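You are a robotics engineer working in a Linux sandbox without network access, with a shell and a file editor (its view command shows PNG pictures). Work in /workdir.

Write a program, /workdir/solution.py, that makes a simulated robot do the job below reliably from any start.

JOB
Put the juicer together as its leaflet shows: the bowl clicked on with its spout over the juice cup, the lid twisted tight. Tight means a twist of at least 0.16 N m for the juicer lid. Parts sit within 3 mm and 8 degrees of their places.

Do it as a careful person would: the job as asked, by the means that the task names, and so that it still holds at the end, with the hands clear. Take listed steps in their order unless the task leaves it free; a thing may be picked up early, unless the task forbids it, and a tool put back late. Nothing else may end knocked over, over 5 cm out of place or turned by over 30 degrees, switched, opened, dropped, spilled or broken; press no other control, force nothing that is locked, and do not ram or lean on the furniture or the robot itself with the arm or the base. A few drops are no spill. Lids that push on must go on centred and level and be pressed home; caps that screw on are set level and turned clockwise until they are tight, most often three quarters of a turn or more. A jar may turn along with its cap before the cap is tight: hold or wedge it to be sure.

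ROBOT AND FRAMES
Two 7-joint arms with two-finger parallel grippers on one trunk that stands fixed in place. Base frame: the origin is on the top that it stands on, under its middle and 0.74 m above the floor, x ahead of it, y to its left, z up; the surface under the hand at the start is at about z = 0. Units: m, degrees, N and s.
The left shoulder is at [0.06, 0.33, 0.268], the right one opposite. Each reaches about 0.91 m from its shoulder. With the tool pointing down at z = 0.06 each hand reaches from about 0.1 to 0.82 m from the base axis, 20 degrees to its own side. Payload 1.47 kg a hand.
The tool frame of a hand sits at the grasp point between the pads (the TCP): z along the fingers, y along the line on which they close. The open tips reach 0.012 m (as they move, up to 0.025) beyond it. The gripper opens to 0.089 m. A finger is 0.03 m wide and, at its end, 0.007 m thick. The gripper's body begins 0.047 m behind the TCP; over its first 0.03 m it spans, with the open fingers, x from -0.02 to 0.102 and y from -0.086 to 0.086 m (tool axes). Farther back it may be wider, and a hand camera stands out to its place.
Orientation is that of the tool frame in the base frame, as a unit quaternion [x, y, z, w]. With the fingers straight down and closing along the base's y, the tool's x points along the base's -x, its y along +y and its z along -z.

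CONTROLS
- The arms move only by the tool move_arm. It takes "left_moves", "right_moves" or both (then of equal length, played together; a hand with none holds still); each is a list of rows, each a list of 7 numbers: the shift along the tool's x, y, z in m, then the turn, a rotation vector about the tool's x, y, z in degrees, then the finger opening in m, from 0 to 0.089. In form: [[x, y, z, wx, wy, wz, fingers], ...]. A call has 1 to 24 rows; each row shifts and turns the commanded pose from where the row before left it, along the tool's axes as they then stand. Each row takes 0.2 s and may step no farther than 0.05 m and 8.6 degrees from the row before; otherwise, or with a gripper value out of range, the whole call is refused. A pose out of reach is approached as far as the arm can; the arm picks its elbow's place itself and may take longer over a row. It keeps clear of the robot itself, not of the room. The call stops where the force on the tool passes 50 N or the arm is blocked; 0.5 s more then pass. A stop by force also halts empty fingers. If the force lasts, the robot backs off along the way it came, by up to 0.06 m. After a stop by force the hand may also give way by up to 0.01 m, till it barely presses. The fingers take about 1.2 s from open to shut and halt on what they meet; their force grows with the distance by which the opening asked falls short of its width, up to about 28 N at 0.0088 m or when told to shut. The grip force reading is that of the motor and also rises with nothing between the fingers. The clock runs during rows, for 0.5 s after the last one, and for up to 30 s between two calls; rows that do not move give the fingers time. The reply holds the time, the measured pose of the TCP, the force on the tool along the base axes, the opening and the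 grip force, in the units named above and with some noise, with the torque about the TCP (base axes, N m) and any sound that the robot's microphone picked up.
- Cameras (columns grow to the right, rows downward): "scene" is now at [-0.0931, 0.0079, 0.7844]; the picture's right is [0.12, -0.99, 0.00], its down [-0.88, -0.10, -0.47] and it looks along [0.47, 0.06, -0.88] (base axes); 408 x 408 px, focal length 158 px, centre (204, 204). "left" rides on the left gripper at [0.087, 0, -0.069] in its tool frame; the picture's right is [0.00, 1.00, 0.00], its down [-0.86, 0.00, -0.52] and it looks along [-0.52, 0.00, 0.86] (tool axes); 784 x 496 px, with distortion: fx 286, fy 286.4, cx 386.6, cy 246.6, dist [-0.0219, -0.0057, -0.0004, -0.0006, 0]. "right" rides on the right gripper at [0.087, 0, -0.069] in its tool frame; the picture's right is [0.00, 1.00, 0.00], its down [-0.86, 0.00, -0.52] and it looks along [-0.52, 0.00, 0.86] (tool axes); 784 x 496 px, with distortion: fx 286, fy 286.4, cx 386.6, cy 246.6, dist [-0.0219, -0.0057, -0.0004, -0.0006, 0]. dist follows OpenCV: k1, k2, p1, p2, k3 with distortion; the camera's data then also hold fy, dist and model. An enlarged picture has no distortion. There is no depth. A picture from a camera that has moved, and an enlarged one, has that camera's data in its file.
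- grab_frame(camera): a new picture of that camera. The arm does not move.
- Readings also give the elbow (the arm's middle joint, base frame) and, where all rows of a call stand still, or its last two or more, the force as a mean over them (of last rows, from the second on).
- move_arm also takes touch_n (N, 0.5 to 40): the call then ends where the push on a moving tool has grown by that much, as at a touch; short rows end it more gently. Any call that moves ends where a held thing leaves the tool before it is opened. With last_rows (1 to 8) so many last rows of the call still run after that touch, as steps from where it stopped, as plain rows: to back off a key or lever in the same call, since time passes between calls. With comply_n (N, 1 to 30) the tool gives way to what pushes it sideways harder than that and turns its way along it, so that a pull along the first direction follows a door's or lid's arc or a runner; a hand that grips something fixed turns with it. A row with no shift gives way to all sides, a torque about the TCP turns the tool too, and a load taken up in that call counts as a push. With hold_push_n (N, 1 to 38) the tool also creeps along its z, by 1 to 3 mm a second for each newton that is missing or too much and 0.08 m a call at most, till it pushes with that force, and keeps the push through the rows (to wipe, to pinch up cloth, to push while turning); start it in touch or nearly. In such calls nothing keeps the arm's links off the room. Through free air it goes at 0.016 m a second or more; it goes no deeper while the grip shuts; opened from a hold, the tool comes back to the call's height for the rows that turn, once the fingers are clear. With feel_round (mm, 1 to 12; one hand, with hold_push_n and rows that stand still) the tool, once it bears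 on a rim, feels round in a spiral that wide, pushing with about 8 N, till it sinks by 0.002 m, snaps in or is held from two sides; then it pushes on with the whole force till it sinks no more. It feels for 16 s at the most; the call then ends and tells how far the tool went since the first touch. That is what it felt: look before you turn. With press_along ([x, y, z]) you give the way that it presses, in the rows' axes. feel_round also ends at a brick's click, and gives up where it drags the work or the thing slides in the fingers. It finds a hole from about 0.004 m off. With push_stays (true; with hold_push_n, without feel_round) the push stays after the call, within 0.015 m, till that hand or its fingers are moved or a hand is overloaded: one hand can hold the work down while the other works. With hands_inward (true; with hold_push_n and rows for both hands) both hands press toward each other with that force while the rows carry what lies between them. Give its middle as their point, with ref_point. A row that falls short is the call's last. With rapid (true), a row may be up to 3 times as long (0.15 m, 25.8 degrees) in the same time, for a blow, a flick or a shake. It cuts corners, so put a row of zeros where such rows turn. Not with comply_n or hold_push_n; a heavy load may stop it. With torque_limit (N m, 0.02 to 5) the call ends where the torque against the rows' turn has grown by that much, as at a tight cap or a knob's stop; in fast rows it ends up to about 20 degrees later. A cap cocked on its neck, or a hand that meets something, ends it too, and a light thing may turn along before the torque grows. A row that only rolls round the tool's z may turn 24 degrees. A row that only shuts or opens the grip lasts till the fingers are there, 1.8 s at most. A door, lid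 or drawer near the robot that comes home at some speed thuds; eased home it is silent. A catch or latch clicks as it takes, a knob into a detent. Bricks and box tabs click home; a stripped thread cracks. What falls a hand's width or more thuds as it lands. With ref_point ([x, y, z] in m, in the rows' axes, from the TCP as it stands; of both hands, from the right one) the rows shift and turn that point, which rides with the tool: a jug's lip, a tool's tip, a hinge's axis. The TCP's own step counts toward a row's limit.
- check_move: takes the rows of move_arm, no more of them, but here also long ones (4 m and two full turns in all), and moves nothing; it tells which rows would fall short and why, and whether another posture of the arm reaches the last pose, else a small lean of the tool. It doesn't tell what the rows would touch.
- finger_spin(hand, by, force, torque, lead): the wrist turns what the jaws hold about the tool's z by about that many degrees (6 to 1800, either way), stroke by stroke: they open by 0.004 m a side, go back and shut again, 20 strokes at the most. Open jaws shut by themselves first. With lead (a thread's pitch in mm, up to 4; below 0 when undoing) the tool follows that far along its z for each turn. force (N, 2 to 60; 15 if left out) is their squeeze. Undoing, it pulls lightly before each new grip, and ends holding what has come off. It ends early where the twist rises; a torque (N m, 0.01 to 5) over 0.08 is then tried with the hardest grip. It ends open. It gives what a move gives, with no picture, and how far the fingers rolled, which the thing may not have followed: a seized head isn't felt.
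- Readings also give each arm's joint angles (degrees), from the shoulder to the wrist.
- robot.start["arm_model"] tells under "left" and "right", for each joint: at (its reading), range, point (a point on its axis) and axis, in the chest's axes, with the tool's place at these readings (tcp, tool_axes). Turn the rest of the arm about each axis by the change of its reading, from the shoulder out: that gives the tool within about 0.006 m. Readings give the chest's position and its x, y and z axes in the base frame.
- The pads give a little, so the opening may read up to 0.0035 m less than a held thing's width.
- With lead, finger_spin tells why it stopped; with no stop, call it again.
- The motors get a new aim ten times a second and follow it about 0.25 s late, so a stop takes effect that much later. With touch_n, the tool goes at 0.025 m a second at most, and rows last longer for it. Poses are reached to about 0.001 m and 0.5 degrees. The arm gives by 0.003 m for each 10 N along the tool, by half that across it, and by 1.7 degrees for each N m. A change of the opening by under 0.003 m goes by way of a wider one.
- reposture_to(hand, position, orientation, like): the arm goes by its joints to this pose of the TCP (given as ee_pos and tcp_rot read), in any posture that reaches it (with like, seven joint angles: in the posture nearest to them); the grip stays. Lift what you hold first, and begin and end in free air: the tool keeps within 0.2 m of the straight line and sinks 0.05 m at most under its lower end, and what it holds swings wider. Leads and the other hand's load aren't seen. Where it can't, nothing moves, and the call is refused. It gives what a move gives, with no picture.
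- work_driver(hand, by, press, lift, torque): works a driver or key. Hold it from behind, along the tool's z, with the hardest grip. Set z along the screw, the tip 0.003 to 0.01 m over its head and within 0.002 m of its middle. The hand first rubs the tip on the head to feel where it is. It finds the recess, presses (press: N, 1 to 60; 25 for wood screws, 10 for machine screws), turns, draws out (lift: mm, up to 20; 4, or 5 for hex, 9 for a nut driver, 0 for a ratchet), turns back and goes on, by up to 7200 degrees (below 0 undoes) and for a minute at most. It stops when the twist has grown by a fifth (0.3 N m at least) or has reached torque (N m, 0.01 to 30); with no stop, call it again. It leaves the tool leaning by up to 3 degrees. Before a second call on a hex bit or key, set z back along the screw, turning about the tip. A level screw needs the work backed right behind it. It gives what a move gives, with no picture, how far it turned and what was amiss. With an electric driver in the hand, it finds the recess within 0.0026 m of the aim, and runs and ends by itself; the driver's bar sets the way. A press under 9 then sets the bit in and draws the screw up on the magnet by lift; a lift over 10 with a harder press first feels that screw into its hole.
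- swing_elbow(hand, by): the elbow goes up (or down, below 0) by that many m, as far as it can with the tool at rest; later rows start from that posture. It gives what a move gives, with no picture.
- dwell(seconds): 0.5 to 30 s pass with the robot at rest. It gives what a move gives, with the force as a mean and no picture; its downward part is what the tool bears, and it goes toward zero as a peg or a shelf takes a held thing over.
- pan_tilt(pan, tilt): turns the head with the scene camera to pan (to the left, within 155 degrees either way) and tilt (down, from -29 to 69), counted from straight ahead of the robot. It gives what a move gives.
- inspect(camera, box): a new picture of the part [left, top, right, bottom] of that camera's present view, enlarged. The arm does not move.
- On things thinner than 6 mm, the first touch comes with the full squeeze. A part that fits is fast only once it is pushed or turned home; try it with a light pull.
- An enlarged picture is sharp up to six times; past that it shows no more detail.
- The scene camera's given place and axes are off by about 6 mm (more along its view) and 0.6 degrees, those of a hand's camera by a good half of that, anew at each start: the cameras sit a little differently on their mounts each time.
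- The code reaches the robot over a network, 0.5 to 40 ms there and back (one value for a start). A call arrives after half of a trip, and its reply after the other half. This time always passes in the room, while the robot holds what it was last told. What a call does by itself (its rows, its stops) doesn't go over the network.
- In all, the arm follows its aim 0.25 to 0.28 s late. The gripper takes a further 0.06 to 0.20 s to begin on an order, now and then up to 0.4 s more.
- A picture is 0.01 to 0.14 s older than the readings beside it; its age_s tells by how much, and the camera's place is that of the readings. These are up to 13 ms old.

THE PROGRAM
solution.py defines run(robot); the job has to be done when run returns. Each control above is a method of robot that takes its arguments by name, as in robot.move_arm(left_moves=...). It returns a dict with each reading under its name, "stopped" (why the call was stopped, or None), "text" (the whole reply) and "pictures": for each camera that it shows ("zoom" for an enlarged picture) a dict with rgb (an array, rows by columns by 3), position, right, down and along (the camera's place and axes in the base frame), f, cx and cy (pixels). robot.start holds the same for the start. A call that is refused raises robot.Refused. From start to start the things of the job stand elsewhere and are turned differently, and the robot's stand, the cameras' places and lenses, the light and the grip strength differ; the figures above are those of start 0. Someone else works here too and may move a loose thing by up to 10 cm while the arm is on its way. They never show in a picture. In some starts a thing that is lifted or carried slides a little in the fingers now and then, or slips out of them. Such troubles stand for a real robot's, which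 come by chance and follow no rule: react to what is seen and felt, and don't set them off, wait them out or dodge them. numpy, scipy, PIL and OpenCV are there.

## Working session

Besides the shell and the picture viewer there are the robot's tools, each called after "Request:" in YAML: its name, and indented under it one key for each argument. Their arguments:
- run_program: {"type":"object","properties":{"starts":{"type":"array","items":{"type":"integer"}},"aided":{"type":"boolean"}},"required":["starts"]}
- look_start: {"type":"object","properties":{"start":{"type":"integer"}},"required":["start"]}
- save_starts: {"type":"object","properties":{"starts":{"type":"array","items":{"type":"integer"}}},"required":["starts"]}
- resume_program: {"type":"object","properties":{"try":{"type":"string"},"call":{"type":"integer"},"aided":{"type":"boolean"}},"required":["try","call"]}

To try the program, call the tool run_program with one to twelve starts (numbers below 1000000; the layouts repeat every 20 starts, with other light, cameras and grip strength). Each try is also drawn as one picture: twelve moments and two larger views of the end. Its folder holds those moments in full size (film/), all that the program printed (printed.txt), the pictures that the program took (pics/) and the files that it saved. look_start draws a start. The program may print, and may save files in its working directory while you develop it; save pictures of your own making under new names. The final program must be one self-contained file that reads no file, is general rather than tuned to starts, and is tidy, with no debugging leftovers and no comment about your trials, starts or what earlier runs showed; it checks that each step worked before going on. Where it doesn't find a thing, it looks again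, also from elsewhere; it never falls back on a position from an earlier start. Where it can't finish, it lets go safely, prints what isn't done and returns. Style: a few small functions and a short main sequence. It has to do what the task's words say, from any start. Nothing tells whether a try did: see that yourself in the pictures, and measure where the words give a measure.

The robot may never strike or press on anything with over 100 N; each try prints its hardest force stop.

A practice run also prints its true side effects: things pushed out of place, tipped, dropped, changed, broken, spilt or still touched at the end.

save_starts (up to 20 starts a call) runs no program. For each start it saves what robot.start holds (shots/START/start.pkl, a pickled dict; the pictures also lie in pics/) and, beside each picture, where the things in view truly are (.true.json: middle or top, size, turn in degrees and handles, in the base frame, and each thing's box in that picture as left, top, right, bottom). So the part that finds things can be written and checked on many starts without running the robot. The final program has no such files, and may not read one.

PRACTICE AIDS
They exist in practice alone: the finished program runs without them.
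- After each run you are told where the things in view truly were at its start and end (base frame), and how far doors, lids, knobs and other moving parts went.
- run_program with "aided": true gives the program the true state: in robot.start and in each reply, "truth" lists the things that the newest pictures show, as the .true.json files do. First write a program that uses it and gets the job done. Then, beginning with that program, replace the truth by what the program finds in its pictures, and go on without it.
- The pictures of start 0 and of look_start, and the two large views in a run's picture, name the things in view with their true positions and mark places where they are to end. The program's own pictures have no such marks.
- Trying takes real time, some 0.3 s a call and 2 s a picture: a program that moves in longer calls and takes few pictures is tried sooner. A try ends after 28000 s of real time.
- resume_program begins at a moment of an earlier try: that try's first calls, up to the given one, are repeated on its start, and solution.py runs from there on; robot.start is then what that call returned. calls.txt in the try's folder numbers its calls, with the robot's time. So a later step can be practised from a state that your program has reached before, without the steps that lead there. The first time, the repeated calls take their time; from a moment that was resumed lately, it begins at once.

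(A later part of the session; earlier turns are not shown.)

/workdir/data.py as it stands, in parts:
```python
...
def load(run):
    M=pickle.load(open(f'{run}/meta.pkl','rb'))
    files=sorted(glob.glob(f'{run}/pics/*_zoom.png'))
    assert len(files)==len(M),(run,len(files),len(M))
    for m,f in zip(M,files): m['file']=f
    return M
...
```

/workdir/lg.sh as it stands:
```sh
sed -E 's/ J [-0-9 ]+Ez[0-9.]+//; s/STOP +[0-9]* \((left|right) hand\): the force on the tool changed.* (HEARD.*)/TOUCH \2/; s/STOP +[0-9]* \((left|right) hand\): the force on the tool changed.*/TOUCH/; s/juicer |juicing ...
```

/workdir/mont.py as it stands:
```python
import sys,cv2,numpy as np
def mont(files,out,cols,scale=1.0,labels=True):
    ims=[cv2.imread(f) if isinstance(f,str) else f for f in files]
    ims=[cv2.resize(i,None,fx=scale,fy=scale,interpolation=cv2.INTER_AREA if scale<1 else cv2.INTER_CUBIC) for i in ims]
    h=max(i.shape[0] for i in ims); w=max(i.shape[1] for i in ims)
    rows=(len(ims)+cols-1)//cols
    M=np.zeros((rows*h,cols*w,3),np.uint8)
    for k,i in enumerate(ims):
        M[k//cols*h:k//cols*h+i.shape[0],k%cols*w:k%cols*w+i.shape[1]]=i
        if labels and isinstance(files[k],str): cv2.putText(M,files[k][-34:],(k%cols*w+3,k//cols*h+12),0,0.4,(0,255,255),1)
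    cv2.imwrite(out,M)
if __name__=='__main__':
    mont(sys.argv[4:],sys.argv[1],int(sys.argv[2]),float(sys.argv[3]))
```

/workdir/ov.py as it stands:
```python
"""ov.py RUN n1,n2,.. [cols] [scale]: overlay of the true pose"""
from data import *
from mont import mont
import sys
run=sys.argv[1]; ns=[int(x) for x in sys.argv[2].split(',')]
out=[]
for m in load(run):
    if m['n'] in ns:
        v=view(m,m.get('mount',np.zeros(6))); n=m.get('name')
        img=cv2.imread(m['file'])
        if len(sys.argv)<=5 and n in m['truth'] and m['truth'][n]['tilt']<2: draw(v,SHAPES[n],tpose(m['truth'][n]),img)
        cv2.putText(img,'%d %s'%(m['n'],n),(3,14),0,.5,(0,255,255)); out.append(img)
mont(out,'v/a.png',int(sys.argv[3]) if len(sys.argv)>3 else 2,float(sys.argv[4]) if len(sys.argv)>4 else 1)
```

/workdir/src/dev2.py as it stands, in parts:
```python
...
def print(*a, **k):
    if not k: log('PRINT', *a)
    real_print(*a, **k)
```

```bash
cd /workdir; W=140 bash lg.sh runs/024_start13 | grep -E "^  (LOAD|JUICER|ON|MOVED|FAIL|CAL|SIGHT|FIND base)|PRINT|PLAN|HEARD|END" | head -36; echo;  W=140 bash lg.sh runs/024_start13 | grep -E "^  (LOAD|JUICER|ON|MOVED|FAIL|CAL|SIGHT|FIND base)|PRINT|PLAN|HEARD|END" | grep -B7 -A5 -m1 "not click"
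```

```text
  FIND base None 0.78 (213.2 -10.1 -1.2 y128 t0.0) d(-5.0 1.4 -1.2) dy-0.1 !! Tt0
  SIGHT base (221.3 -8.2 1.0 y128 t0.0) d(3.1 3.3 1.0) dy0.4 !! Tt0 [0.42, 0.8, 0.51, 0.8]
  SIGHT base (217.2 -7.1 0.3 y128 t0.0) d(-1.0 4.4 0.3) dy0.1 !! Tt0 [0.44, 0.81, 0.84, 0.74]
  SIGHT base (212.9 -9.2 -0.3 y128 t0.7) d(-5.4 2.2 -0.3) dy-0.3 !! Tt0 [0.86, 0.77, 0.66, 0.72]
  SIGHT base (215.4 -14.6 -0.3 y128 t0.8) d(-2.8 -3.1 -0.3) dy-0.0 !! Tt0 [0.46, 0.8, 0.8, 0.6]
  CAL left [-2.66 -0.88 -1.66  0.52  0.28 -0.2 ] d(0.0 0.9 0.0) dy0.1 Tt0
  SIGHT base (215.6 -7.9 -3.0 y128 t0.0) d(-2.6 3.6 -3.0) dy0.1 !! Tt0 [0.52, 0.86, 0.7, 0.82]
  SIGHT base (214.8 -11.7 -4.2 y129 t0.0) d(-3.4 -0.2 -4.2) dy1.1 !! Tt0 [0.56, 0.79, 0.77, 0.73]
  SIGHT base (216.9 -14.2 -3.7 y128 t0.0) d(-1.4 -2.8 -3.7) dy0.0 !! Tt0 [0.58, 0.79, 0.64, 0.79]
  SIGHT base (220.5 -12.5 -3.2 y128 t0.0) d(2.3 -1.0 -3.2) dy-0.2 !! Tt0 [0.7, 0.82, 0.54, 0.78]
  CAL right [-0.55  0.3  -4.89  0.25  0.28  0.44] d(-0.5 0.5 0.0) dy-0.3 Tt0
PLAN cup left 0 (327.3 296.4 1.9 y-31 t0.0) lean 10
  SIGHT cup (332.9 295.6 -0.1 y-31 t0.0) d(-0.1 0.6 -0.1) Tt0 [0.52, 0.94, 0.94, 0.93, 0.91]
  JUICER True d(0.3 1.1 0.0) dy0.2 Tt0 [0.89, 0.88, 0.89]
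  LOAD cup (296.3 50.5 41.0 y8 t0.2) d(-0.6 0.6 -0.0) Tt0 [0.93, 0.93, 0.91] slid 0.5
  LOAD cup (297.4 50.5 20.6 y8 t0.3) d(-0.4 -0.4 -0.4) Tt0 [0.93, 0.92, 0.91] slid 0.7
  ON cup ('(0.7 0.8 -0.4 y-0 t0.2)', 'd(0.1 0.3 -0.4) Tt0', True) [0.92, 0.92, 0.93]
PRINT the cup is in place
PLAN bowl right 0 (435.8 -250.5 3.6 y-18 t0.0) lean 0
  SIGHT bowl (440.1 -253.7 3.5 y-21 t0.0) d(-0.5 0.9 -0.5) dy-1.2 Tt0 [0.44, 0.83, 0.84, 0.82, 0.82, 0.82, 0.79]
  JUICER True d(-0.4 1.1 0.0) dy172.5 Tt0 [0.72, 0.86, 0.83]
  LOAD bowl (216.2 -10.0 161.2 y-55 t1.0) d(0.1 1.2 0.2) dy-0.9 Tt1 [0.74, 0.68, 0.68] slid 1.4
PRINT the bowl has swung in the fingers; trying again
  LOAD bowl (436.6 -249.0 29.8 y20 t0.1) d(-0.7 0.7 -0.2) dy-0.9 Tt0 [0.73, 0.66, 0.66] slid 0.8
PLAN bowl right 0 (437.6 -249.7 3.9 y20 t0.3) lean 0
  SIGHT bowl (437.3 -250.6 3.3 y20 t0.0) d(-1.3 -0.4 -0.7) dy0.1 Tt0 [0.94, 0.94, 0.94, 0.94, 0.94, 0.93, 0.93]
  JUICER True d(-1.0 0.3 0.0) dy-0.4 Tt0 [0.8, 0.84, 0.87]
  LOAD bowl (218.6 -13.2 161.2 y127 t0.7) d(0.7 -0.4 1.2) dy0.6 Tt1 [0.81, 0.88, 0.78] slid 1.6
PRINT the bowl has swung in the fingers; trying again
  LOAD bowl (437.4 -249.3 29.7 y-19 t0.5) d(-1.3 0.3 0.7) dy0.8 Tt1 [0.89, 0.88, 0.82] slid 1.0
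PLAN bowl right 0 (435.6 -250.7 3.6 y-20 t0.2) lean 0
  SIGHT bowl (437.0 -249.3 3.3 y-21 t0.0) d(-1.2 1.1 -0.7) dy0.4 Tt0 [0.8, 0.8, 0.79, 0.8, 0.81, 0.8, 0.79]
  JUICER True d(-0.7 1.1 0.0) dy170.6 Tt0 [0.71, 0.86, 0.45]
  LOAD bowl (216.5 -7.6 162.2 y-63 t0.5) d(0.4 1.1 0.2) dy-0.5 Tt0 [0.77, 0.73, 0.78] slid 2.0
PRINT the bowl has swung in the fingers; trying again
  LOAD bowl (435.9 -249.1 27.4 y18 t1.2) d(-1.7 4.2 -2.6) dy-1.9 !! Tt0 [0.65, 0.67, 0.73] slid 4.0

PRINT the bowl has swung in the fingers; trying again
  LOAD bowl (433.1 -252.0 30.1 y-101 t0.3) d(0.3 -0.2 -0.9) dy1.4 Tt0 [0.86, 0.85, 0.85] slid 1.2
PLAN bowl right 0 (435.8 -249.4 3.4 y-100 t0.3) lean 0
  SIGHT bowl (435.9 -248.7 3.2 y-101 t0.0) d(0.5 0.2 -0.8) dy-0.6 Tt0 [0.86, 0.87, 0.86, 0.87, 0.86, 0.86, 0.85]
  JUICER True d(-0.3 0.6 0.0) dy-92.7 Tt0 [0.84, 0.93, 0.74]
  LOAD bowl (216.9 -12.7 162.9 y36 t0.3) d(-2.3 0.2 -0.1) dy-0.3 Tt0 [0.69, 0.67, 0.66] slid 1.9
  LOAD bowl (217.4 -10.3 138.7 y35 t0.1) d(-1.8 0.6 -1.3) dy-1.0 Tt0 [0.67, 0.62, 0.61] slid 0.7
PRINT the bowl does not click; trying again
  ON bowl ('(0.8 -0.0 -0.5 y1 t0.2)', 'd(-1.4 1.0 -0.5) dy-1.1 Tt0', True) [0.74, 0.77, 0.78]
PLAN bowl right 0 (218.7 -10.4 99.5 y36 t0.2) lean 0
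  SIGHT bowl (219.2 -11.0 99.0 y36 t0.0) d(-0.9 0.4 -1.0) dy-0.7 Tt0 [0.86, 0.85, 0.85, 0.85, 0.86, 0.86, 0.86]
PRINT the bowl does not click; trying again
  ON bowl ('(0.5 -0.6 -1.0 y0 t0.2)', 'd(-0.5 -0.2 -1.0) dy-0.4 Tt0', True) [0.86, 0.86, 0.86]
```

```bash
cd /workdir; W=150 bash lg.sh runs/024_start12 | grep -E "^  (LOAD|JUICER|ON|MOVED|FAIL|SIGHT cup|FIND cup)|PRINT|PLAN|HEARD|END|STOP|TOUCH" | head -60; python - <<'E'
from data import *
print([(m['n'],m['cam'][0],m['stack'].split('>')[-3:][0]) for m in load('runs/024_start12')][11:60])
E
```

```text
  FIND cup None 0.70 (340.6 374.2 -0.2 y57 t0.0) d(-5.4 -2.8 -4.2) !! Tt0
PLAN cup left 0 (340.6 374.2 -0.2 y57 t0.0) lean 0
  SIGHT cup (345.5 376.8 3.6 y57 t0.0) d(-0.5 -0.2 -0.4) Tt0 [0.39, 0.94, 0.94, 0.94, 0.91]
38 88s l lower>size_up>travel (262.1 243.0 104.8 y-153 t0.5) F [-0.4, -0.3, 0.4] Tz 0.0 w0.0 STOP  10 (left hand): the held thing left the tool; the c
PRINT the cup has left the fingers; trying again
  FIND cup 0 0.09 (273.7 260.9 -0.9 y71 t0.0) d(-29.3 -13.1 5.1) !! Tt90
  FIND cup 0.17 0.51 (327.4 285.5 51.1 y-74 t117.2) d(-4.7 7.5 9.1) !! Tt90
PLAN cup right 1 (327.4 285.5 51.1 y-74 t117.2) lean 75
  FAIL sight the cup is not where it was [0.31, 0.31, 0.5, 0.45]
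PRINT the cup is not where it was; trying again
PLAN cup left 1 (327.4 285.5 51.1 y-74 t117.2) lean 110
  FAIL sight the cup is not where it was [0.4, 0.44, 0.49, 0.43]
PRINT the cup is not where it was; trying again
PLAN cup left 1 (327.4 285.5 51.1 y-74 t117.2) lean 110
  FAIL sight the cup is not where it was [0.13, 0.35, 0.38, 0.28]
PRINT the cup is not where it was; trying again
PLAN cup right 1 (327.4 285.5 51.1 y-74 t117.2) lean 110
  SIGHT cup (333.4 281.0 50.2 y-75 t117.7) d(1.4 3.2 7.9) !! Tt90 [0.3, 0.77, 0.77, 0.57]
PRINT the fingers missed the cup; trying again
  FIND cup 0 0.38 (328.6 270.9 50.3 y-95 t117.7) d(-0.5 3.2 8.0) !! Tt90
  FIND cup 0.17 0.58 (296.3 235.2 20.4 y-152 t88.6) d(-1.7 -1.9 -5.8) !! Tt90
PLAN cup left 1 (296.3 235.2 20.4 y-152 t88.6) lean 60
  SIGHT cup (303.3 300.8 27.7 y-37 t90.9) d(0.5 -2.0 0.2) Tt90 [0.46, 0.8, 0.8, 0.87]
PRINT the cup lies otherwise than it seemed; trying again
  FIND cup 0 0.46 (304.0 302.6 26.2 y153 t90.9) d(2.4 -0.4 -1.3) Tt90
  FIND cup 0.17 0.53 (324.9 265.1 55.2 y138 t112.5) d(-5.3 -0.6 15.6) !! Tt90
PLAN cup right 1 (324.9 265.1 55.2 y138 t112.5) lean 75
  SIGHT cup (304.8 257.5 68.1 y142 t149.5) d(-11.9 -11.0 12.7) !! Tt90 [0.3, 0.31, 0.68, 0.5]
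PRINT the cup lies otherwise than it seemed; trying again
  FIND cup 0 0.22 (315.2 278.7 66.0 y126 t149.5) d(-1.6 8.2 10.5) !! Tt90
  FIND cup 0.17 0.49 (300.2 236.4 27.3 y133 t90.0) d(1.3 -0.7 0.3) Tt90
PLAN cup left 1 (300.2 236.4 27.3 y133 t90.0) lean 60
  SIGHT cup (303.3 302.1 27.1 y41 t90.1) d(0.4 -0.8 0.0) Tt90 [0.78, 0.77, 0.77, 0.9]
PRINT the cup lies otherwise than it seemed; trying again
PLAN cup left 1 (303.3 302.1 27.1 y41 t90.1) lean 50
  SIGHT cup (303.2 301.2 26.1 y41 t88.8) d(0.3 -1.7 -0.2) Tt90 [0.93, 0.94, 0.93, 0.88]
141 243s l pick (299.9 230.9 71.8 y-97 t38.7) F [-0.9, -1.5, 0.8] Tz -0.05 w77.2 STOP  1 (left hand): the force on the tool passed its limit at 50 N (
142 244s l pick (300.4 230.6 72.0 y-97 t38.8) F [0.5, 0.0, 1.4] Tz 0.05 w77.2 TOUCH
PRINT the fingers met something at the cup; trying again
  FIND cup 0 0.45 (303.1 301.2 23.2 y154 t88.8) d(0.3 -1.7 -3.2) !! Tt90
  FIND cup 0.17 0.45 (300.7 236.9 28.2 y-20 t90.0) d(2.3 -0.1 1.2) Tt90
PLAN cup left 1 (300.7 236.9 28.2 y-20 t90.0) lean 60
  SIGHT cup (303.3 302.0 27.3 y-168 t90.1) d(0.5 -0.9 0.2) Tt90 [0.61, 0.79, 0.79, 0.91]
PRINT the cup lies otherwise than it seemed; trying again
  FIND cup 0 0.45 (303.5 302.6 23.9 y78 t90.1) d(1.9 -0.4 -3.1) !! Tt90
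  FIND cup 0.17 0.55 (297.3 233.6 15.3 y-147 t88.4) d(-1.3 -3.5 -10.8) !! Tt90
PLAN cup left 1 (297.3 233.6 15.3 y-147 t88.4) lean 60
  SIGHT cup (302.9 303.0 27.2 y-40 t90.4) d(-0.0 0.1 -0.0) Tt90 [0.59, 0.72, 0.81, 0.88]
PRINT the cup lies otherwise than it seemed; trying again
  FIND cup 0 0.47 (304.7 302.9 26.4 y-129 t90.4) d(2.8 -0.1 -0.8) Tt90
  FIND cup 0.17 0.53 (324.2 261.3 54.1 y-85 t111.6) d(-6.1 -3.9 15.0) !! Tt90
PLAN cup left 1 (324.2 261.3 54.1 y-85 t111.6) lean 110
  FAIL sight the cup is not where it was [0.21, 0.44, 0.42, 0.44]
PRINT the cup is not where it was; trying again
PRINT Not done: cup, bowl, cage, sieve, auger, lid, pusher, as the cup could not be put in
END  cup 81.1/-16 t90 bowl 289.3/-96 t0 dy9 cage 469.1/-100 t0 ieve 425.5/-100 t0 uger 423.5/-100 t0  lid 349.7/-169 t0 sher 229.5/-187 t0
[(32, 'l', 'sight'), (43, 's', 'survey'), (44, 'l', 'survey'), (45, 'r', 'survey'), (50, 'r', 'sight'), (56, 's', 'survey'), (57, 'l', 'survey'), (58, 'r', 'survey'), (64, 'l', 'sight'), (67, 's', 'survey'), (68, 'l', 'survey'), (69, 'r', 'survey'), (75, 'l', 'sight'), (79, 's', 'survey'), (80, 'l', 'survey'), (81, 'r', 'survey'), (88, 'r', 'sight'), (99, 's', 'survey'), (100, 'l', 'survey'), (101, 'r', 'survey'), (105, 'l', 'sight'), (109, 's', 'survey'), (110, 'l', 'survey'), (111, 'r', 'survey'), (116, 'r', 'sight'), (121, 's', 'survey'), (122, 'l', 'survey'), (123, 'r', 'survey'), (129, 'l', 'sight'), (133, 's', 'survey'), (134, 'l', 'survey'), (135, 'r', 'survey'), (139, 'l', 'sight'), (146, 's', 'survey'), (147, 'l', 'survey'), (148, 'r', 'survey'), (154, 'l', 'sight'), (158, 's', 'survey'), (159, 'l', 'survey'), (160, 'r', 'survey'), (164, 'l', 'sight'), (168, 's', 'survey'), (169, 'l', 'survey'), (170, 'r', 'survey'), (176, 'l', 'sight'), (179, 's',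 'survey'), (180, 'l', 'survey'), (181, 'r', 'survey')]
```

```bash
cd /workdir; W=170 bash lg.sh runs/024_start7 | awk '/PLAN sieve/{c++} c>=1' | grep -vE "park>" | head -60
```

```text
PLAN sieve right 0 (324.0 -428.5 3.8 y147 t0.0) lean 0
141 240s r pick>travel (364.6 -439.3 163.4 y-103 t0.0) F [0.3, -0.3, -0.6] Tz -0.02 w30.6  
  SIGHT sieve (321.0 -427.3 3.5 y147 t0.0) d(1.0 -0.3 -0.5) Tt0 [0.61, 0.95, 0.96, 0.95]
143 242s r pick (361.2 -437.3 163.6 y-103 t0.1) F [0.2, -1.2, -0.1] Tz 0.0 w30.6  
144 243s r pick (359.6 -436.1 128.1 y-103 t0.2) F [-0.5, -0.5, 0.1] Tz 0.0 w30.6  
145 245s r pick (361.5 -436.5 93.2 y-103 t0.2) F [-0.2, 0.5, 0.0] Tz 0.0 w30.6  
146 246s r pick>fingers (361.3 -436.4 92.9 y-103 t0.2) F [-0.4, -0.7, -0.5] Tz 0.02 w5.9  
147 247s r  (359.7 -436.7 113.1 y-103 t0.1) F [-0.2, 0.5, -1.0] Tz -0.02 w5.9  
148 251s r lower>size_up>travel (257.9 -54.3 129.3 y-124 t0.1) F [-0.6, 0.2, 0.3] Tz 0.01 w0.0 STOP  18 (right hand): the held thing left the tool; the commanded pose is 
PRINT the sieve has left the fingers; trying again
149 252s r let_go>fingers (257.5 -55.8 127.9 y-124 t0.1) F [-0.5, 0.2, -1.1] Tz 0.0 w11.5  
150 253s r let_go>fingers (257.5 -55.8 127.9 y-124 t0.1) F [1.3, 0.3, 0.2] Tz 0.01 w22.1  
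151 255s r let_go (258.5 -56.9 189.4 y-124 t0.0) F [-0.2, -0.6, 0.9] Tz 0.02 w22.1  
  FIND sieve 0 0.02 (242.8 -32.4 1.0 y157 t0.0) d(231.8 192.6 3.0) !! Tt78
  FIND sieve 0.17 0.21 (75.6 -41.4 78.1 y-143 t132.2) d(41.2 200.5 15.0) !! Tt78
  FIND sieve None 0.38 (574.3 -558.0 45.0 y-45 t90.0) d(524.4 -330.3 8.0) !! Tt78
  SLOW find 10s
  FIND auger 0 0.40 (547.3 -297.5 5.6 y52 t0.0) d(6.3 6.5 5.6) !! Tt0
  FIND sieve 0 0.02 (209.4 -3.9 -0.4 y-165 t0.0) d(198.4 221.1 1.6) !! Tt78
  FIND auger 0.17 0.54 (522.5 -288.2 49.1 y173 t113.9) d(13.7 0.5 -5.7) !! Tt0
  FIND sieve 0.17 0.19 (49.5 -36.4 42.8 y-130 t91.6) d(35.9 227.5 4.7) !! Tt78
  SLOW find 9s
  FIND sieve None 0.23 (568.3 561.0 31.4 y7 t79.0) d(522.3 801.6 1.9) !! Tt78
  SLOW find 10s
  FIND leaflet 0 0.39 (503.0 55.5 1.5 y0 t0.0) d 9
  FIND sieve 0 0.02 (205.8 -13.6 1.7 y-20 t0.0) d(194.8 211.4 3.7) !! Tt78
  FIND leaflet 0.17 0.41 (503.9 55.5 0.0 y1 t0.0) d 10
  FIND sieve 0.17 0.17 (35.4 48.8 31.6 y16 t79.0) d(29.1 235.8 2.1) !! Tt78
  SLOW find 8s
  FIND leaflet None 0.41 (504.2 55.4 0.0 y1 t0.0) d 10
  FIND sieve None 0.26 (458.1 671.1 31.2 y-66 t79.0) d(418.2 921.1 1.6) !! Tt78
  SLOW find 10s
  FIND auger 0 0.48 (520.0 -283.9 50.2 y-22 t113.9) d(10.4 3.1 -4.7) !! Tt0
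  FIND sieve 0 0.02 (206.9 -16.7 -1.6 y-161 t0.0) d(195.9 208.3 0.4) !! Tt78
  FIND auger 0.17 0.66 (541.5 -304.2 1.3 y93 t0.0) d(0.5 -0.2 1.3) Tt0
  FIND sieve 0.17 0.20 (69.2 -35.9 78.5 y142 t133.8) d(35.3 205.5 14.5) !! Tt78
  SLOW find 8s
  FIND sieve None 0.30 (515.6 603.1 32.3 y101 t79.0) d(542.9 828.3 2.7) !! Tt78
  FIND auger 0 0.47 (541.4 -305.3 0.6 y-40 t0.0) d(0.4 -1.3 0.6) Tt0
  FIND sieve 0 0.02 (206.0 -14.3 -0.1 y-161 t0.0) d(195.0 210.7 1.9) !! Tt78
  FIND auger 0.17 0.54 (529.6 -294.8 71.1 y117 t148.1) d(2.1 -6.5 -1.0) !! Tt0
  FIND sieve 0.17 0.14 (26.3 -34.2 31.8 y-7 t79.0) d(24.9 227.9 2.2) !! Tt78
  SLOW find 9s
  FIND sieve None 0.31 (362.0 616.6 74.4 y29 t124.3) d(352.4 809.4 15.4) !! Tt78
  SLOW find 10s
  FIND leaflet 0 0.40 (503.8 55.9 0.3 y1 t0.0) d 10
  FIND auger 0 0.32 (532.8 -286.3 70.2 y137 t148.1) d(9.2 6.5 -1.9) !! Tt0
  FIND sieve 0 0.02 (205.6 -15.6 1.7 y-161 t0.0) d(194.6 209.4 3.7) !! Tt78
  FIND leaflet 0.17 0.40 (503.9 53.3 0.0 y0 t0.0) d 9
  FIND auger 0.17 0.49 (521.5 -284.0 50.6 y-98 t112.4) d(12.8 3.8 -3.3) !! Tt0
  FIND sieve 0.17 0.15 (29.0 47.9 32.5 y-6 t79.0) d(23.9 235.1 2.9) !! Tt78
  FIND leaflet None 0.40 (503.8 55.9 0.0 y1 t0.0) d 10
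  FIND sieve None 0.31 (76.3 651.2 40.2 y111 t88.2) d(65.3 837.3 4.4) !! Tt78
  SLOW find 9s
188 422s r check>see_on_juicer>travel (160.0 130.8 251.8 y-111 t0.5) F [-0.1, 0.5, -0.5] Tz 0.01 w22.1  
  JUICER True d(0.2 -0.7 0.0) dy0.1 Tt0 [0.71, 0.7, 0.66]
  ON sieve ('(24.5 1.7 10.2 y-0 t20.0)', 'd(159.3 364.3 113.9) !! Tt78', False) [0.71, 0.7, 0.66, 0.51, 0.49, 0.54]
190 427s r check>nudge>travel (164.2 130.4 235.1 y-127 t0.1) F [0.6, -0.5, -0.7] Tz -0.02 w0.0  
191 427s r check>nudge>travel (164.4 130.7 228.5 y-127 t0.1) F [0.0, 0.0, -0.1] Tz 0.01 w0.0  
192 430s r check>nudge (165.0 129.8 164.9 y-127 t0.1) F [0.0, 0.1, -0.6] Tz 0.05 w0.0  
```

```bash
cd /workdir; python ov.py runs/024_start12 44,45,50,105,139,164 3 0.7 x
```

```text
(no output)
```

View /workdir/v/a.png

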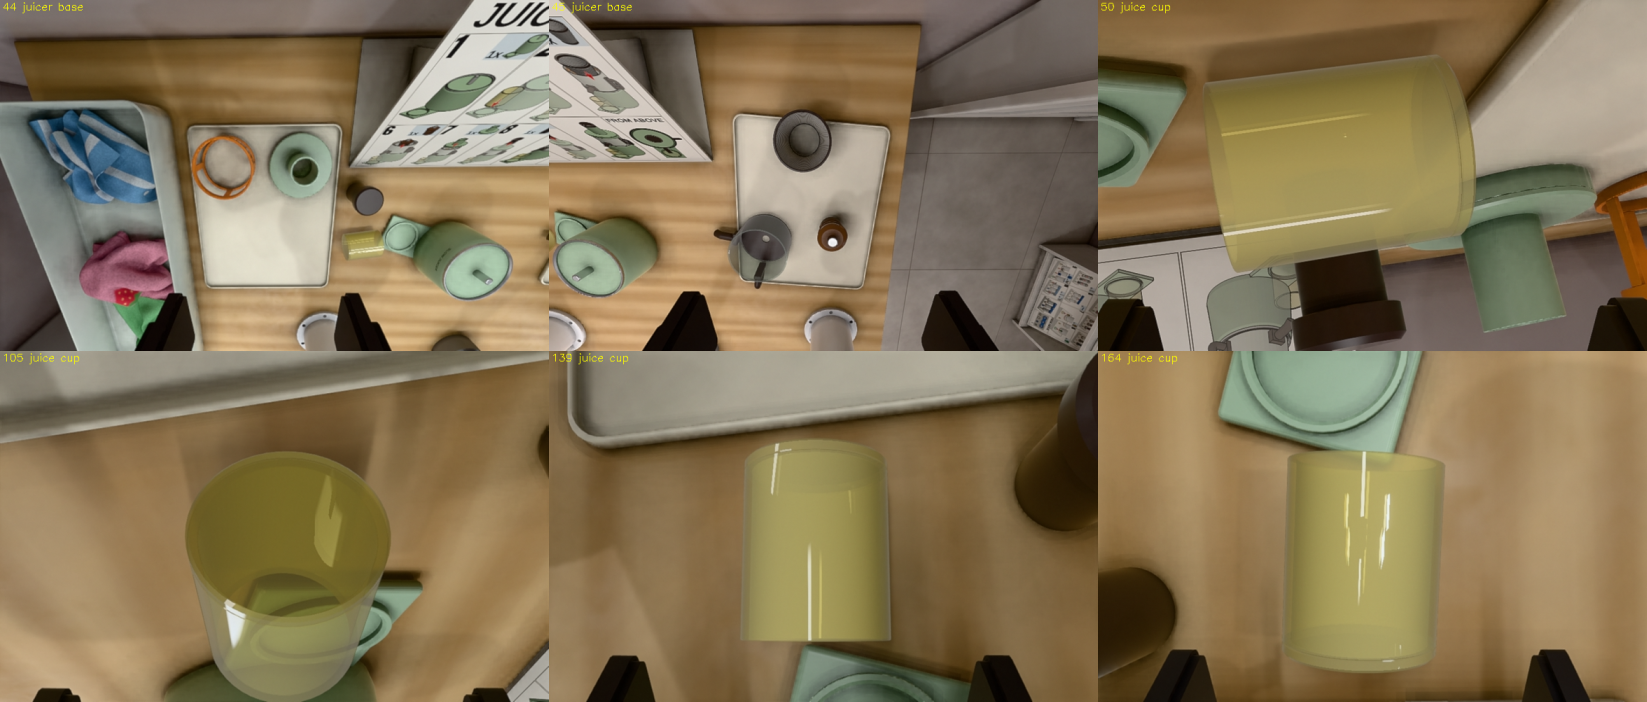

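View /workdir/runs/024_start7/film.png

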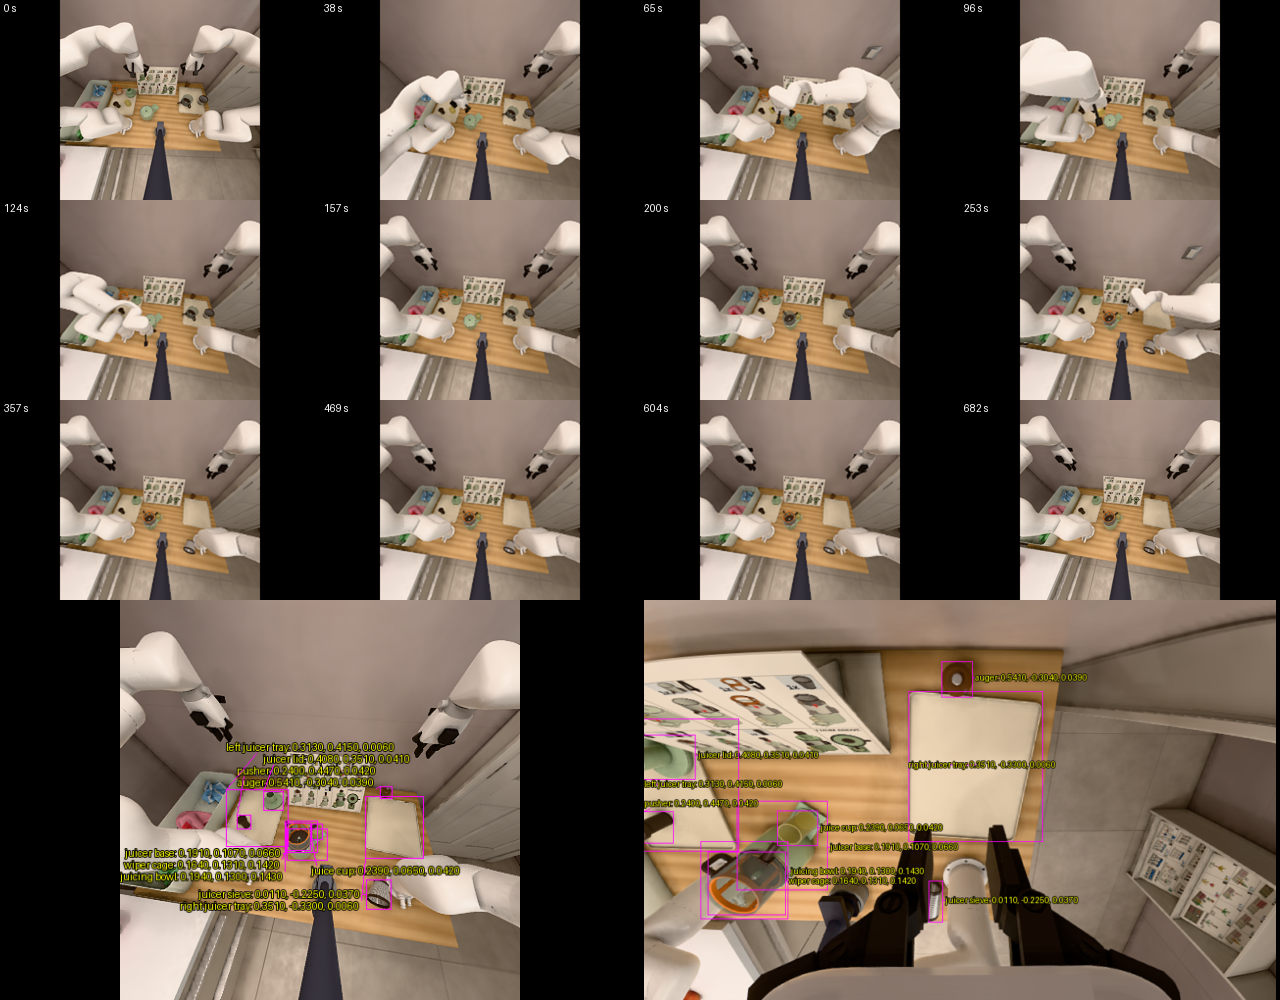

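```bash
cd /workdir && cat src/a_geom.py src/b_parts.py
```

```text
"""Puts the juicer together in the leaflet's order, guided by the hand cameras and by touch.

Lengths are in m and angles in radians. A pose is a 4 x 4 matrix in the robot's base frame.
A part's frame lies in the middle of its foot, with z up its axis.
"""
from contextlib import suppress
from dataclasses import dataclass, replace
from functools import cached_property
from itertools import product

import cv2
import numpy as np
from scipy.ndimage import maximum_filter1d
from scipy.spatial.transform import Rotation, Slerp

DEG = np.pi / 180


class Mishap(Exception):
    """Something went wrong that another attempt can make good."""


class Trouble(Exception):
    """The job cannot be finished."""


# ---------------------------------------------------------------- poses

def pose_of(x=0.0, y=0.0, z=0.0, turn=(0.0, 0.0, 0.0)):
    """A pose, or many where arrays are given."""
    turn = Rotation.from_rotvec(np.array(turn, float)).as_matrix()
    pose = np.zeros(np.broadcast(x, y, z, turn[..., 0, 0]).shape + (4, 4))
    pose[..., :3, :3] = turn
    pose[..., 0, 3], pose[..., 1, 3], pose[..., 2, 3], pose[..., 3, 3] = x, y, z, 1
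    return pose


def spin(angle):
    return pose_of(turn=np.multiply.outer(angle, [0, 0, 1]))


def lean(angle):
    return pose_of(turn=np.multiply.outer(angle, [0, 1, 0]))


def raised(pose, by):
    return pose_of(z=by) @ pose


def backed(pose, by):
    """A tool pose drawn back along the fingers."""
    return pose @ pose_of(z=-by)


def apply(pose, points):
    return points @ pose[..., :3, :3].swapaxes(-1, -2) + pose[..., None, :3, 3]


def turn_of(pose):
    return Rotation.from_matrix(pose[:3, :3]).as_rotvec()


def yaw_of(pose):
    return np.arctan2(pose[..., 1, 0] - pose[..., 0, 1], pose[..., 0, 0] + pose[..., 1, 1])


def upright(pose):
    """The same place and heading, standing straight on the table."""
    return pose_of(*pose[:2, 3]) @ spin(yaw_of(pose))


def tilt_of(pose):
    return np.arccos(np.clip(pose[..., 2, 2], -1, 1))


def gap(one, other):
    return np.linalg.norm(one[..., :3, 3] - other[..., :3, 3], axis=-1)


def unit(vectors):
    return vectors / (np.linalg.norm(vectors, axis=-1, keepdims=True) + 1e-12)


def ramp(values, low, high):
    return np.clip((values - low) / (high - low), 0, 1)


def wrap(angle):
    return (angle + np.pi) % (2 * np.pi) - np.pi


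def grid(*axes):
    return np.stack(np.meshgrid(*axes), -1).reshape(-1, len(axes))


def span(reach, step):
    return np.arange(-reach, reach + 1e-9, step)


inv = np.linalg.inv
DOWN = lean(np.pi)
TURNS = spin(np.arange(0, 360, 10) * DEG)
RANDOM = np.random.default_rng(0)


# ---------------------------------------------------------------- the things

@dataclass
class Shape:
    """What a thing looks like, in its own frame."""
    height: float
    bulk: list          # cylinders (x, y, radius, top) to keep clear of
    tubes: list         # opaque tubes round the axis (outer radius, inner radius, bottom, top)
    rings: list         # level circles (radius, z[, y])
    rods: list = ()     # round walls (from, to, radius, radius), seen as two straight edges
    lines: list = ()    # straight edges (from, to)
    marks: list = ()    # circles (colour, radius, z[, y[, x]]) that show the thing's colours
    lying: float = 0.0  # the tilt of its axis where it lies on its side


@dataclass
class Site:
    """A place where the fingers can close on a part."""
    z: float            # how far up the part the finger tips lie
    width: float
    leans: tuple        # angles between the fingers and the part's axis, in degrees; 0 is from its top
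    wall: float = 0.0   # radius of the wall that is pinched; 0 for a grip across the middle

    @property
    def opening(self):
        return self.width + 0.025


@dataclass
class Step:
    """Where a part goes, in the frame of the juicer's base, and how it is held."""
    seat: tuple         # the place of its foot in the end
    top: float          # height of the juicer that its foot has to pass over
    gate: float         # height of its foot at the narrowest opening on its way down
    rest: float         # height that its foot has to come down to while it is held
    sites: list         # it is put in by the first; the others serve to stand it up


BASE, LEAFLET = "juicer base", "juicer leaflet"
CUP, BOWL, CAGE, SIEVE = "juice cup", "juicing bowl", "wiper cage", "juicer sieve"
AUGER, LID, PUSHER = "auger", "juicer lid", "pusher"

SEARCH_ORDER = LEAFLET, BASE, LID, CAGE, CUP, AUGER, BOWL, SIEVE, PUSHER

CARD_FRONT, CARD_RIDGE, CARD_BACK, CARD_SIDE, CARD_HEIGHT = -0.0965, 0.049, 0.0965, 0.21, 0.263
CARD = [(CARD_FRONT, CARD_SIDE, 0), (CARD_RIDGE, CARD_SIDE, CARD_HEIGHT),
        (CARD_RIDGE, -CARD_SIDE, CARD_HEIGHT), (CARD_FRONT, -CARD_SIDE, 0)]

# The bowl's spout and handle, as rods (from, to, radius).
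FITTINGS = [((0, -0.063, 0.0188), (0, -0.087, 0.0172), 0.009), ((0.082, 0, 0.03), (0.082, 0, 0.05), 0.006),
            ((0.06, 0, 0.064), (0.077, 0, 0.0585), 0.006), ((0.06, 0, 0.016), (0.077, 0, 0.0215), 0.006),
            ((0.055, 0, 0.015), (0.055, 0, 0.062), 0.007), ((0, -0.087, 0.0172), (0, -0.097, 0.0115), 0.009)]

SHAPES = {
    LEAFLET: Shape(
        CARD_HEIGHT, [], tubes=[], rings=[], lines=[(CARD[i - 1], CARD[i]) for i in range(4)],
        marks=[("white", 0, CARD_HEIGHT * t, y, CARD_FRONT + t * (CARD_RIDGE - CARD_FRONT))
               for t in (0.1, 0.5, 0.9) for y in (-0.19, 0, 0.19)]),
    BASE: Shape(
        0.131, [(0, 0, 0.063, 0.106), (0, 0, 0.007, 0.131), (0, -0.1, 0.045, 0.013)],
        tubes=[(0.063, 0, 0, 0.016), (0.061, 0, 0, 0.06), (0.0585, 0, 0, 0.09), (0.0566, 0, 0, 0.104)],
        rings=[(0.0546, 0.1052), (0.0566, 0.1052), (0.0046, 0.131), (0.063, 0.0155), (0.030, 0.013, -0.1)],
        lines=[((0.036, -0.06, 0.009), (0.036, -0.136, 0.009)), ((-0.036, -0.06, 0.009), (-0.036, -0.136, 0.009)),
               ((-0.036, -0.136, 0.009), (0.036, -0.136, 0.009))],
        marks=[("green", 0.045, 0.105), ("green", 0.063, 0.03), ("green", 0.028, 0.013, -0.1), ("green", 0.015, 0.01, -0.1)]),
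    CUP: Shape(
        0.066, [(0, 0, 0.027, 0.066)],
        tubes=[(0.027, 0, 0, 0.065)],
        rings=[(0.027, 0.066), (0.024, 0.066), (0.027, 0.001)],
        rods=[((0, 0, 0), (0, 0, 0.066), 0.027, 0.027)],
        marks=[("yellow", 0.027, 0.02), ("yellow", 0.027, 0.045), ("yellow", 0.02, 0.066), ("yellow", 0.02, 0)],
        lying=90 * DEG),
    BOWL: Shape(
        0.085, [(0, 0, 0.053, 0.085), (0.062, 0, 0.011, 0.075), (0.079, 0, 0.011, 0.075),
                (0, -0.065, 0.014, 0.035), (0, -0.088, 0.012, 0.03)],
        tubes=[(0.052, 0.049, 0, 0.085), (0.052, 0.007, 0, 0.003)],
        rings=[(0.052, 0.085), (0.049, 0.085), (0.052, 0.0), (0.049, 0.004), (0.007, 0.003)],
        rods=[((0, 0, 0), (0, 0, 0.085), 0.052, 0.052), *((*ends, radius, radius) for *ends, radius in FITTINGS[:3])],
        marks=[("dark", 0.03, 0.004), ("dark", 0.003, 0.019, -0.07), ("dark", 0.003, 0.015, -0.086),
               ("dark", 0.002, 0.062, 0, 0.068), ("dark", 0.002, 0.04, 0, 0.082)],
        lying=90 * DEG),
    CAGE: Shape(
        0.076, [(0, 0, 0.048, 0.076)],
        tubes=[(0.048, 0.0445, 0.065, 0.076), (0.048, 0.0445, 0, 0.008)],
        rings=[(radius, z) for radius in (0.048, 0.0445) for z in (0.001, 0.008, 0.065, 0.076)],
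        marks=[("orange", radius, z) for radius in (0.048, 0.0445) for z in (0.004, 0.07)],
        lying=90 * DEG),
    SIEVE: Shape(
        0.078, [(0, 0, 0.0435, 0.078)],
        tubes=[(0.0435, 0.04, 0.069, 0.078), (0.030, 0.026, 0, 0.008), (0.031, 0.028, 0.012, 0.025),
               (0.035, 0.0315, 0.03, 0.045), (0.039, 0.0355, 0.05, 0.064)],
        rings=[(0.0435, 0.078), (0.040, 0.078), (0.0435, 0.069), (0.0403, 0.069), (0.030, 0.0), (0.026, 0.0), (0.0268, 0.009)],
        rods=[((0, 0, 0.006), (0, 0, 0.069), 0.029, 0.0415)],
        marks=[("dark", 0.0435, 0.073), ("dark", 0.04, 0.073), ("dark", 0.030, 0.003), ("dark", 0.026, 0.003)],
        lying=79 * DEG),
    AUGER: Shape(
        0.078, [(0, 0, 0.027, 0.065), (0, 0, 0.009, 0.078)],
        tubes=[(0.020, 0, 0, 0.064), (0.027, 0, 0.052, 0.057), (0.009, 0, 0, 0.0765)],
        rings=[(0.009, 0.0772), (0.020, 0.0645), (0.0271, 0.0572), (0.0212, 0.0)],
        rods=[((0, 0, 0.064), (0, 0, 0.078), 0.009, 0.009), ((0, 0, 0), (0, 0, 0.056), 0.0215, 0.0265)],
        marks=[("brown", 0.023, 0.061), ("brown", 0.024, 0.035), ("brown", 0.022, 0.015), ("brown", 0.015, 0)],
        lying=84 * DEG),
    LID: Shape(
        0.074, [(0, 0, 0.056, 0.016), (0, 0, 0.023, 0.074)],
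        tubes=[(0.056, 0, 0, 0.0135), (0.023, 0, 0, 0.073)],
        rings=[(0.023, 0.074), (0.020, 0.0735), (0.056, 0.0145), (0.056, 0.0)],
        rods=[((0, 0, 0.016), (0, 0, 0.074), 0.023, 0.023)],
        marks=[("green", 0.05, 0.015), ("green", 0.035, 0.015), ("green", 0.023, 0.06), ("green", 0.048, 0)],
        lying=119 * DEG),
    PUSHER: Shape(
        0.076, [(0, 0, 0.0245, 0.076)],
        tubes=[(0.019, 0, 0.002, 0.06), (0.0245, 0, 0.0605, 0.073)],
        rings=[(0.0245, 0.073), (0.0215, 0.076), (0.0245, 0.0605), (0.019, 0.002)],
        rods=[((0, 0, 0), (0, 0, 0.06), 0.019, 0.019), ((0, 0, 0.06), (0, 0, 0.073), 0.0245, 0.0245)],
        marks=[("dark", 0.018, 0.076), ("dark", 0.019, 0.04), ("dark", 0.019, 0.015), ("dark", 0.013, 0)],
        lying=85 * DEG),
}

STRAIGHT, SLANTED, FROM_FOOT = (0, 10), (30, 40, 50, 60, 75, 90), (110, 125, 135, 150)
RIM, FOOT_RIM = (35, 45, 55), (125, 135, 145)

STEPS = {
    CUP: Step((0, -0.1, 0.009), 0.013, 0.013, 0.009,
              [Site(0.044, 0.053, STRAIGHT), Site(0.035, 0.053, SLANTED + FROM_FOOT)]),
    BOWL: Step((0, 0, 0.100), 0.131, 0.131, 0.100,
               [Site(0.060, 0.0055, STRAIGHT, 0.0505), Site(0.063, 0.007, RIM, 0.0505)]),
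    CAGE: Step((0, 0, 0.104), 0.185, 0.185, 0.135,
               [Site(0.062, 0.006, STRAIGHT, 0.046), Site(0.059, 0.006, RIM, 0.046), Site(0.016, 0.006, FOOT_RIM, 0.046)]),
    SIEVE: Step((0, 0, 0.104), 0.185, 0.185, 0.135,
                [Site(0.065, 0.006, STRAIGHT, 0.0415), Site(0.062, 0.006, RIM, 0.0415), Site(0.013, 0.007, FOOT_RIM, 0.028)]),
    AUGER: Step((0, 0, 0.104), 0.185, 0.131, 0.104,
                [Site(0.067, 0.0175, STRAIGHT), Site(0.05, 0.052, SLANTED), Site(0.02, 0.047, FROM_FOOT)]),
    LID: Step((0, 0, 0.173), 0.185, 0.185, 0.177,
              [Site(0.039, 0.046, STRAIGHT), Site(0.052, 0.046, SLANTED), Site(0.010, 0.005, FOOT_RIM, 0.0545)]),
    PUSHER: Step((0, 0, 0.187), 0.247, 0.247, 0.187,
                 [Site(0.062, 0.048, STRAIGHT), Site(0.066, 0.048, SLANTED), Site(0.018, 0.038, FROM_FOOT)]),
}


def crown(name):
    """What shows of a part once it is in the juicer."""
    shape = SHAPES[name]
    if name not in (CAGE, AUGER, PUSHER):
        return shape
    return replace(shape, rods=(), rings=[ring for ring in shape.rings if ring[1] > 0.055],
                   marks=[mark for mark in shape.marks if mark[2] > 0.055])


def hull(name):
    """Points round a thing, in its own frame."""
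    if name == LEAFLET:
        return np.array([*CARD, (CARD_BACK, CARD_SIDE, 0), (CARD_BACK, -CARD_SIDE, 0)])
    around = [(np.cos(angle), np.sin(angle)) for angle in np.arange(0, 360, 20) * DEG]
    points = [(radius * c, radius * s, z) for radius, _, *ends in SHAPES[name].tubes for z in ends for c, s in around]
    points += [(x + radius * c, y + radius * s, z)
               for x, y, radius, top in SHAPES[name].bulk if x or y for z in (0, top) for c, s in around[::3]]
    return np.array(points)
```

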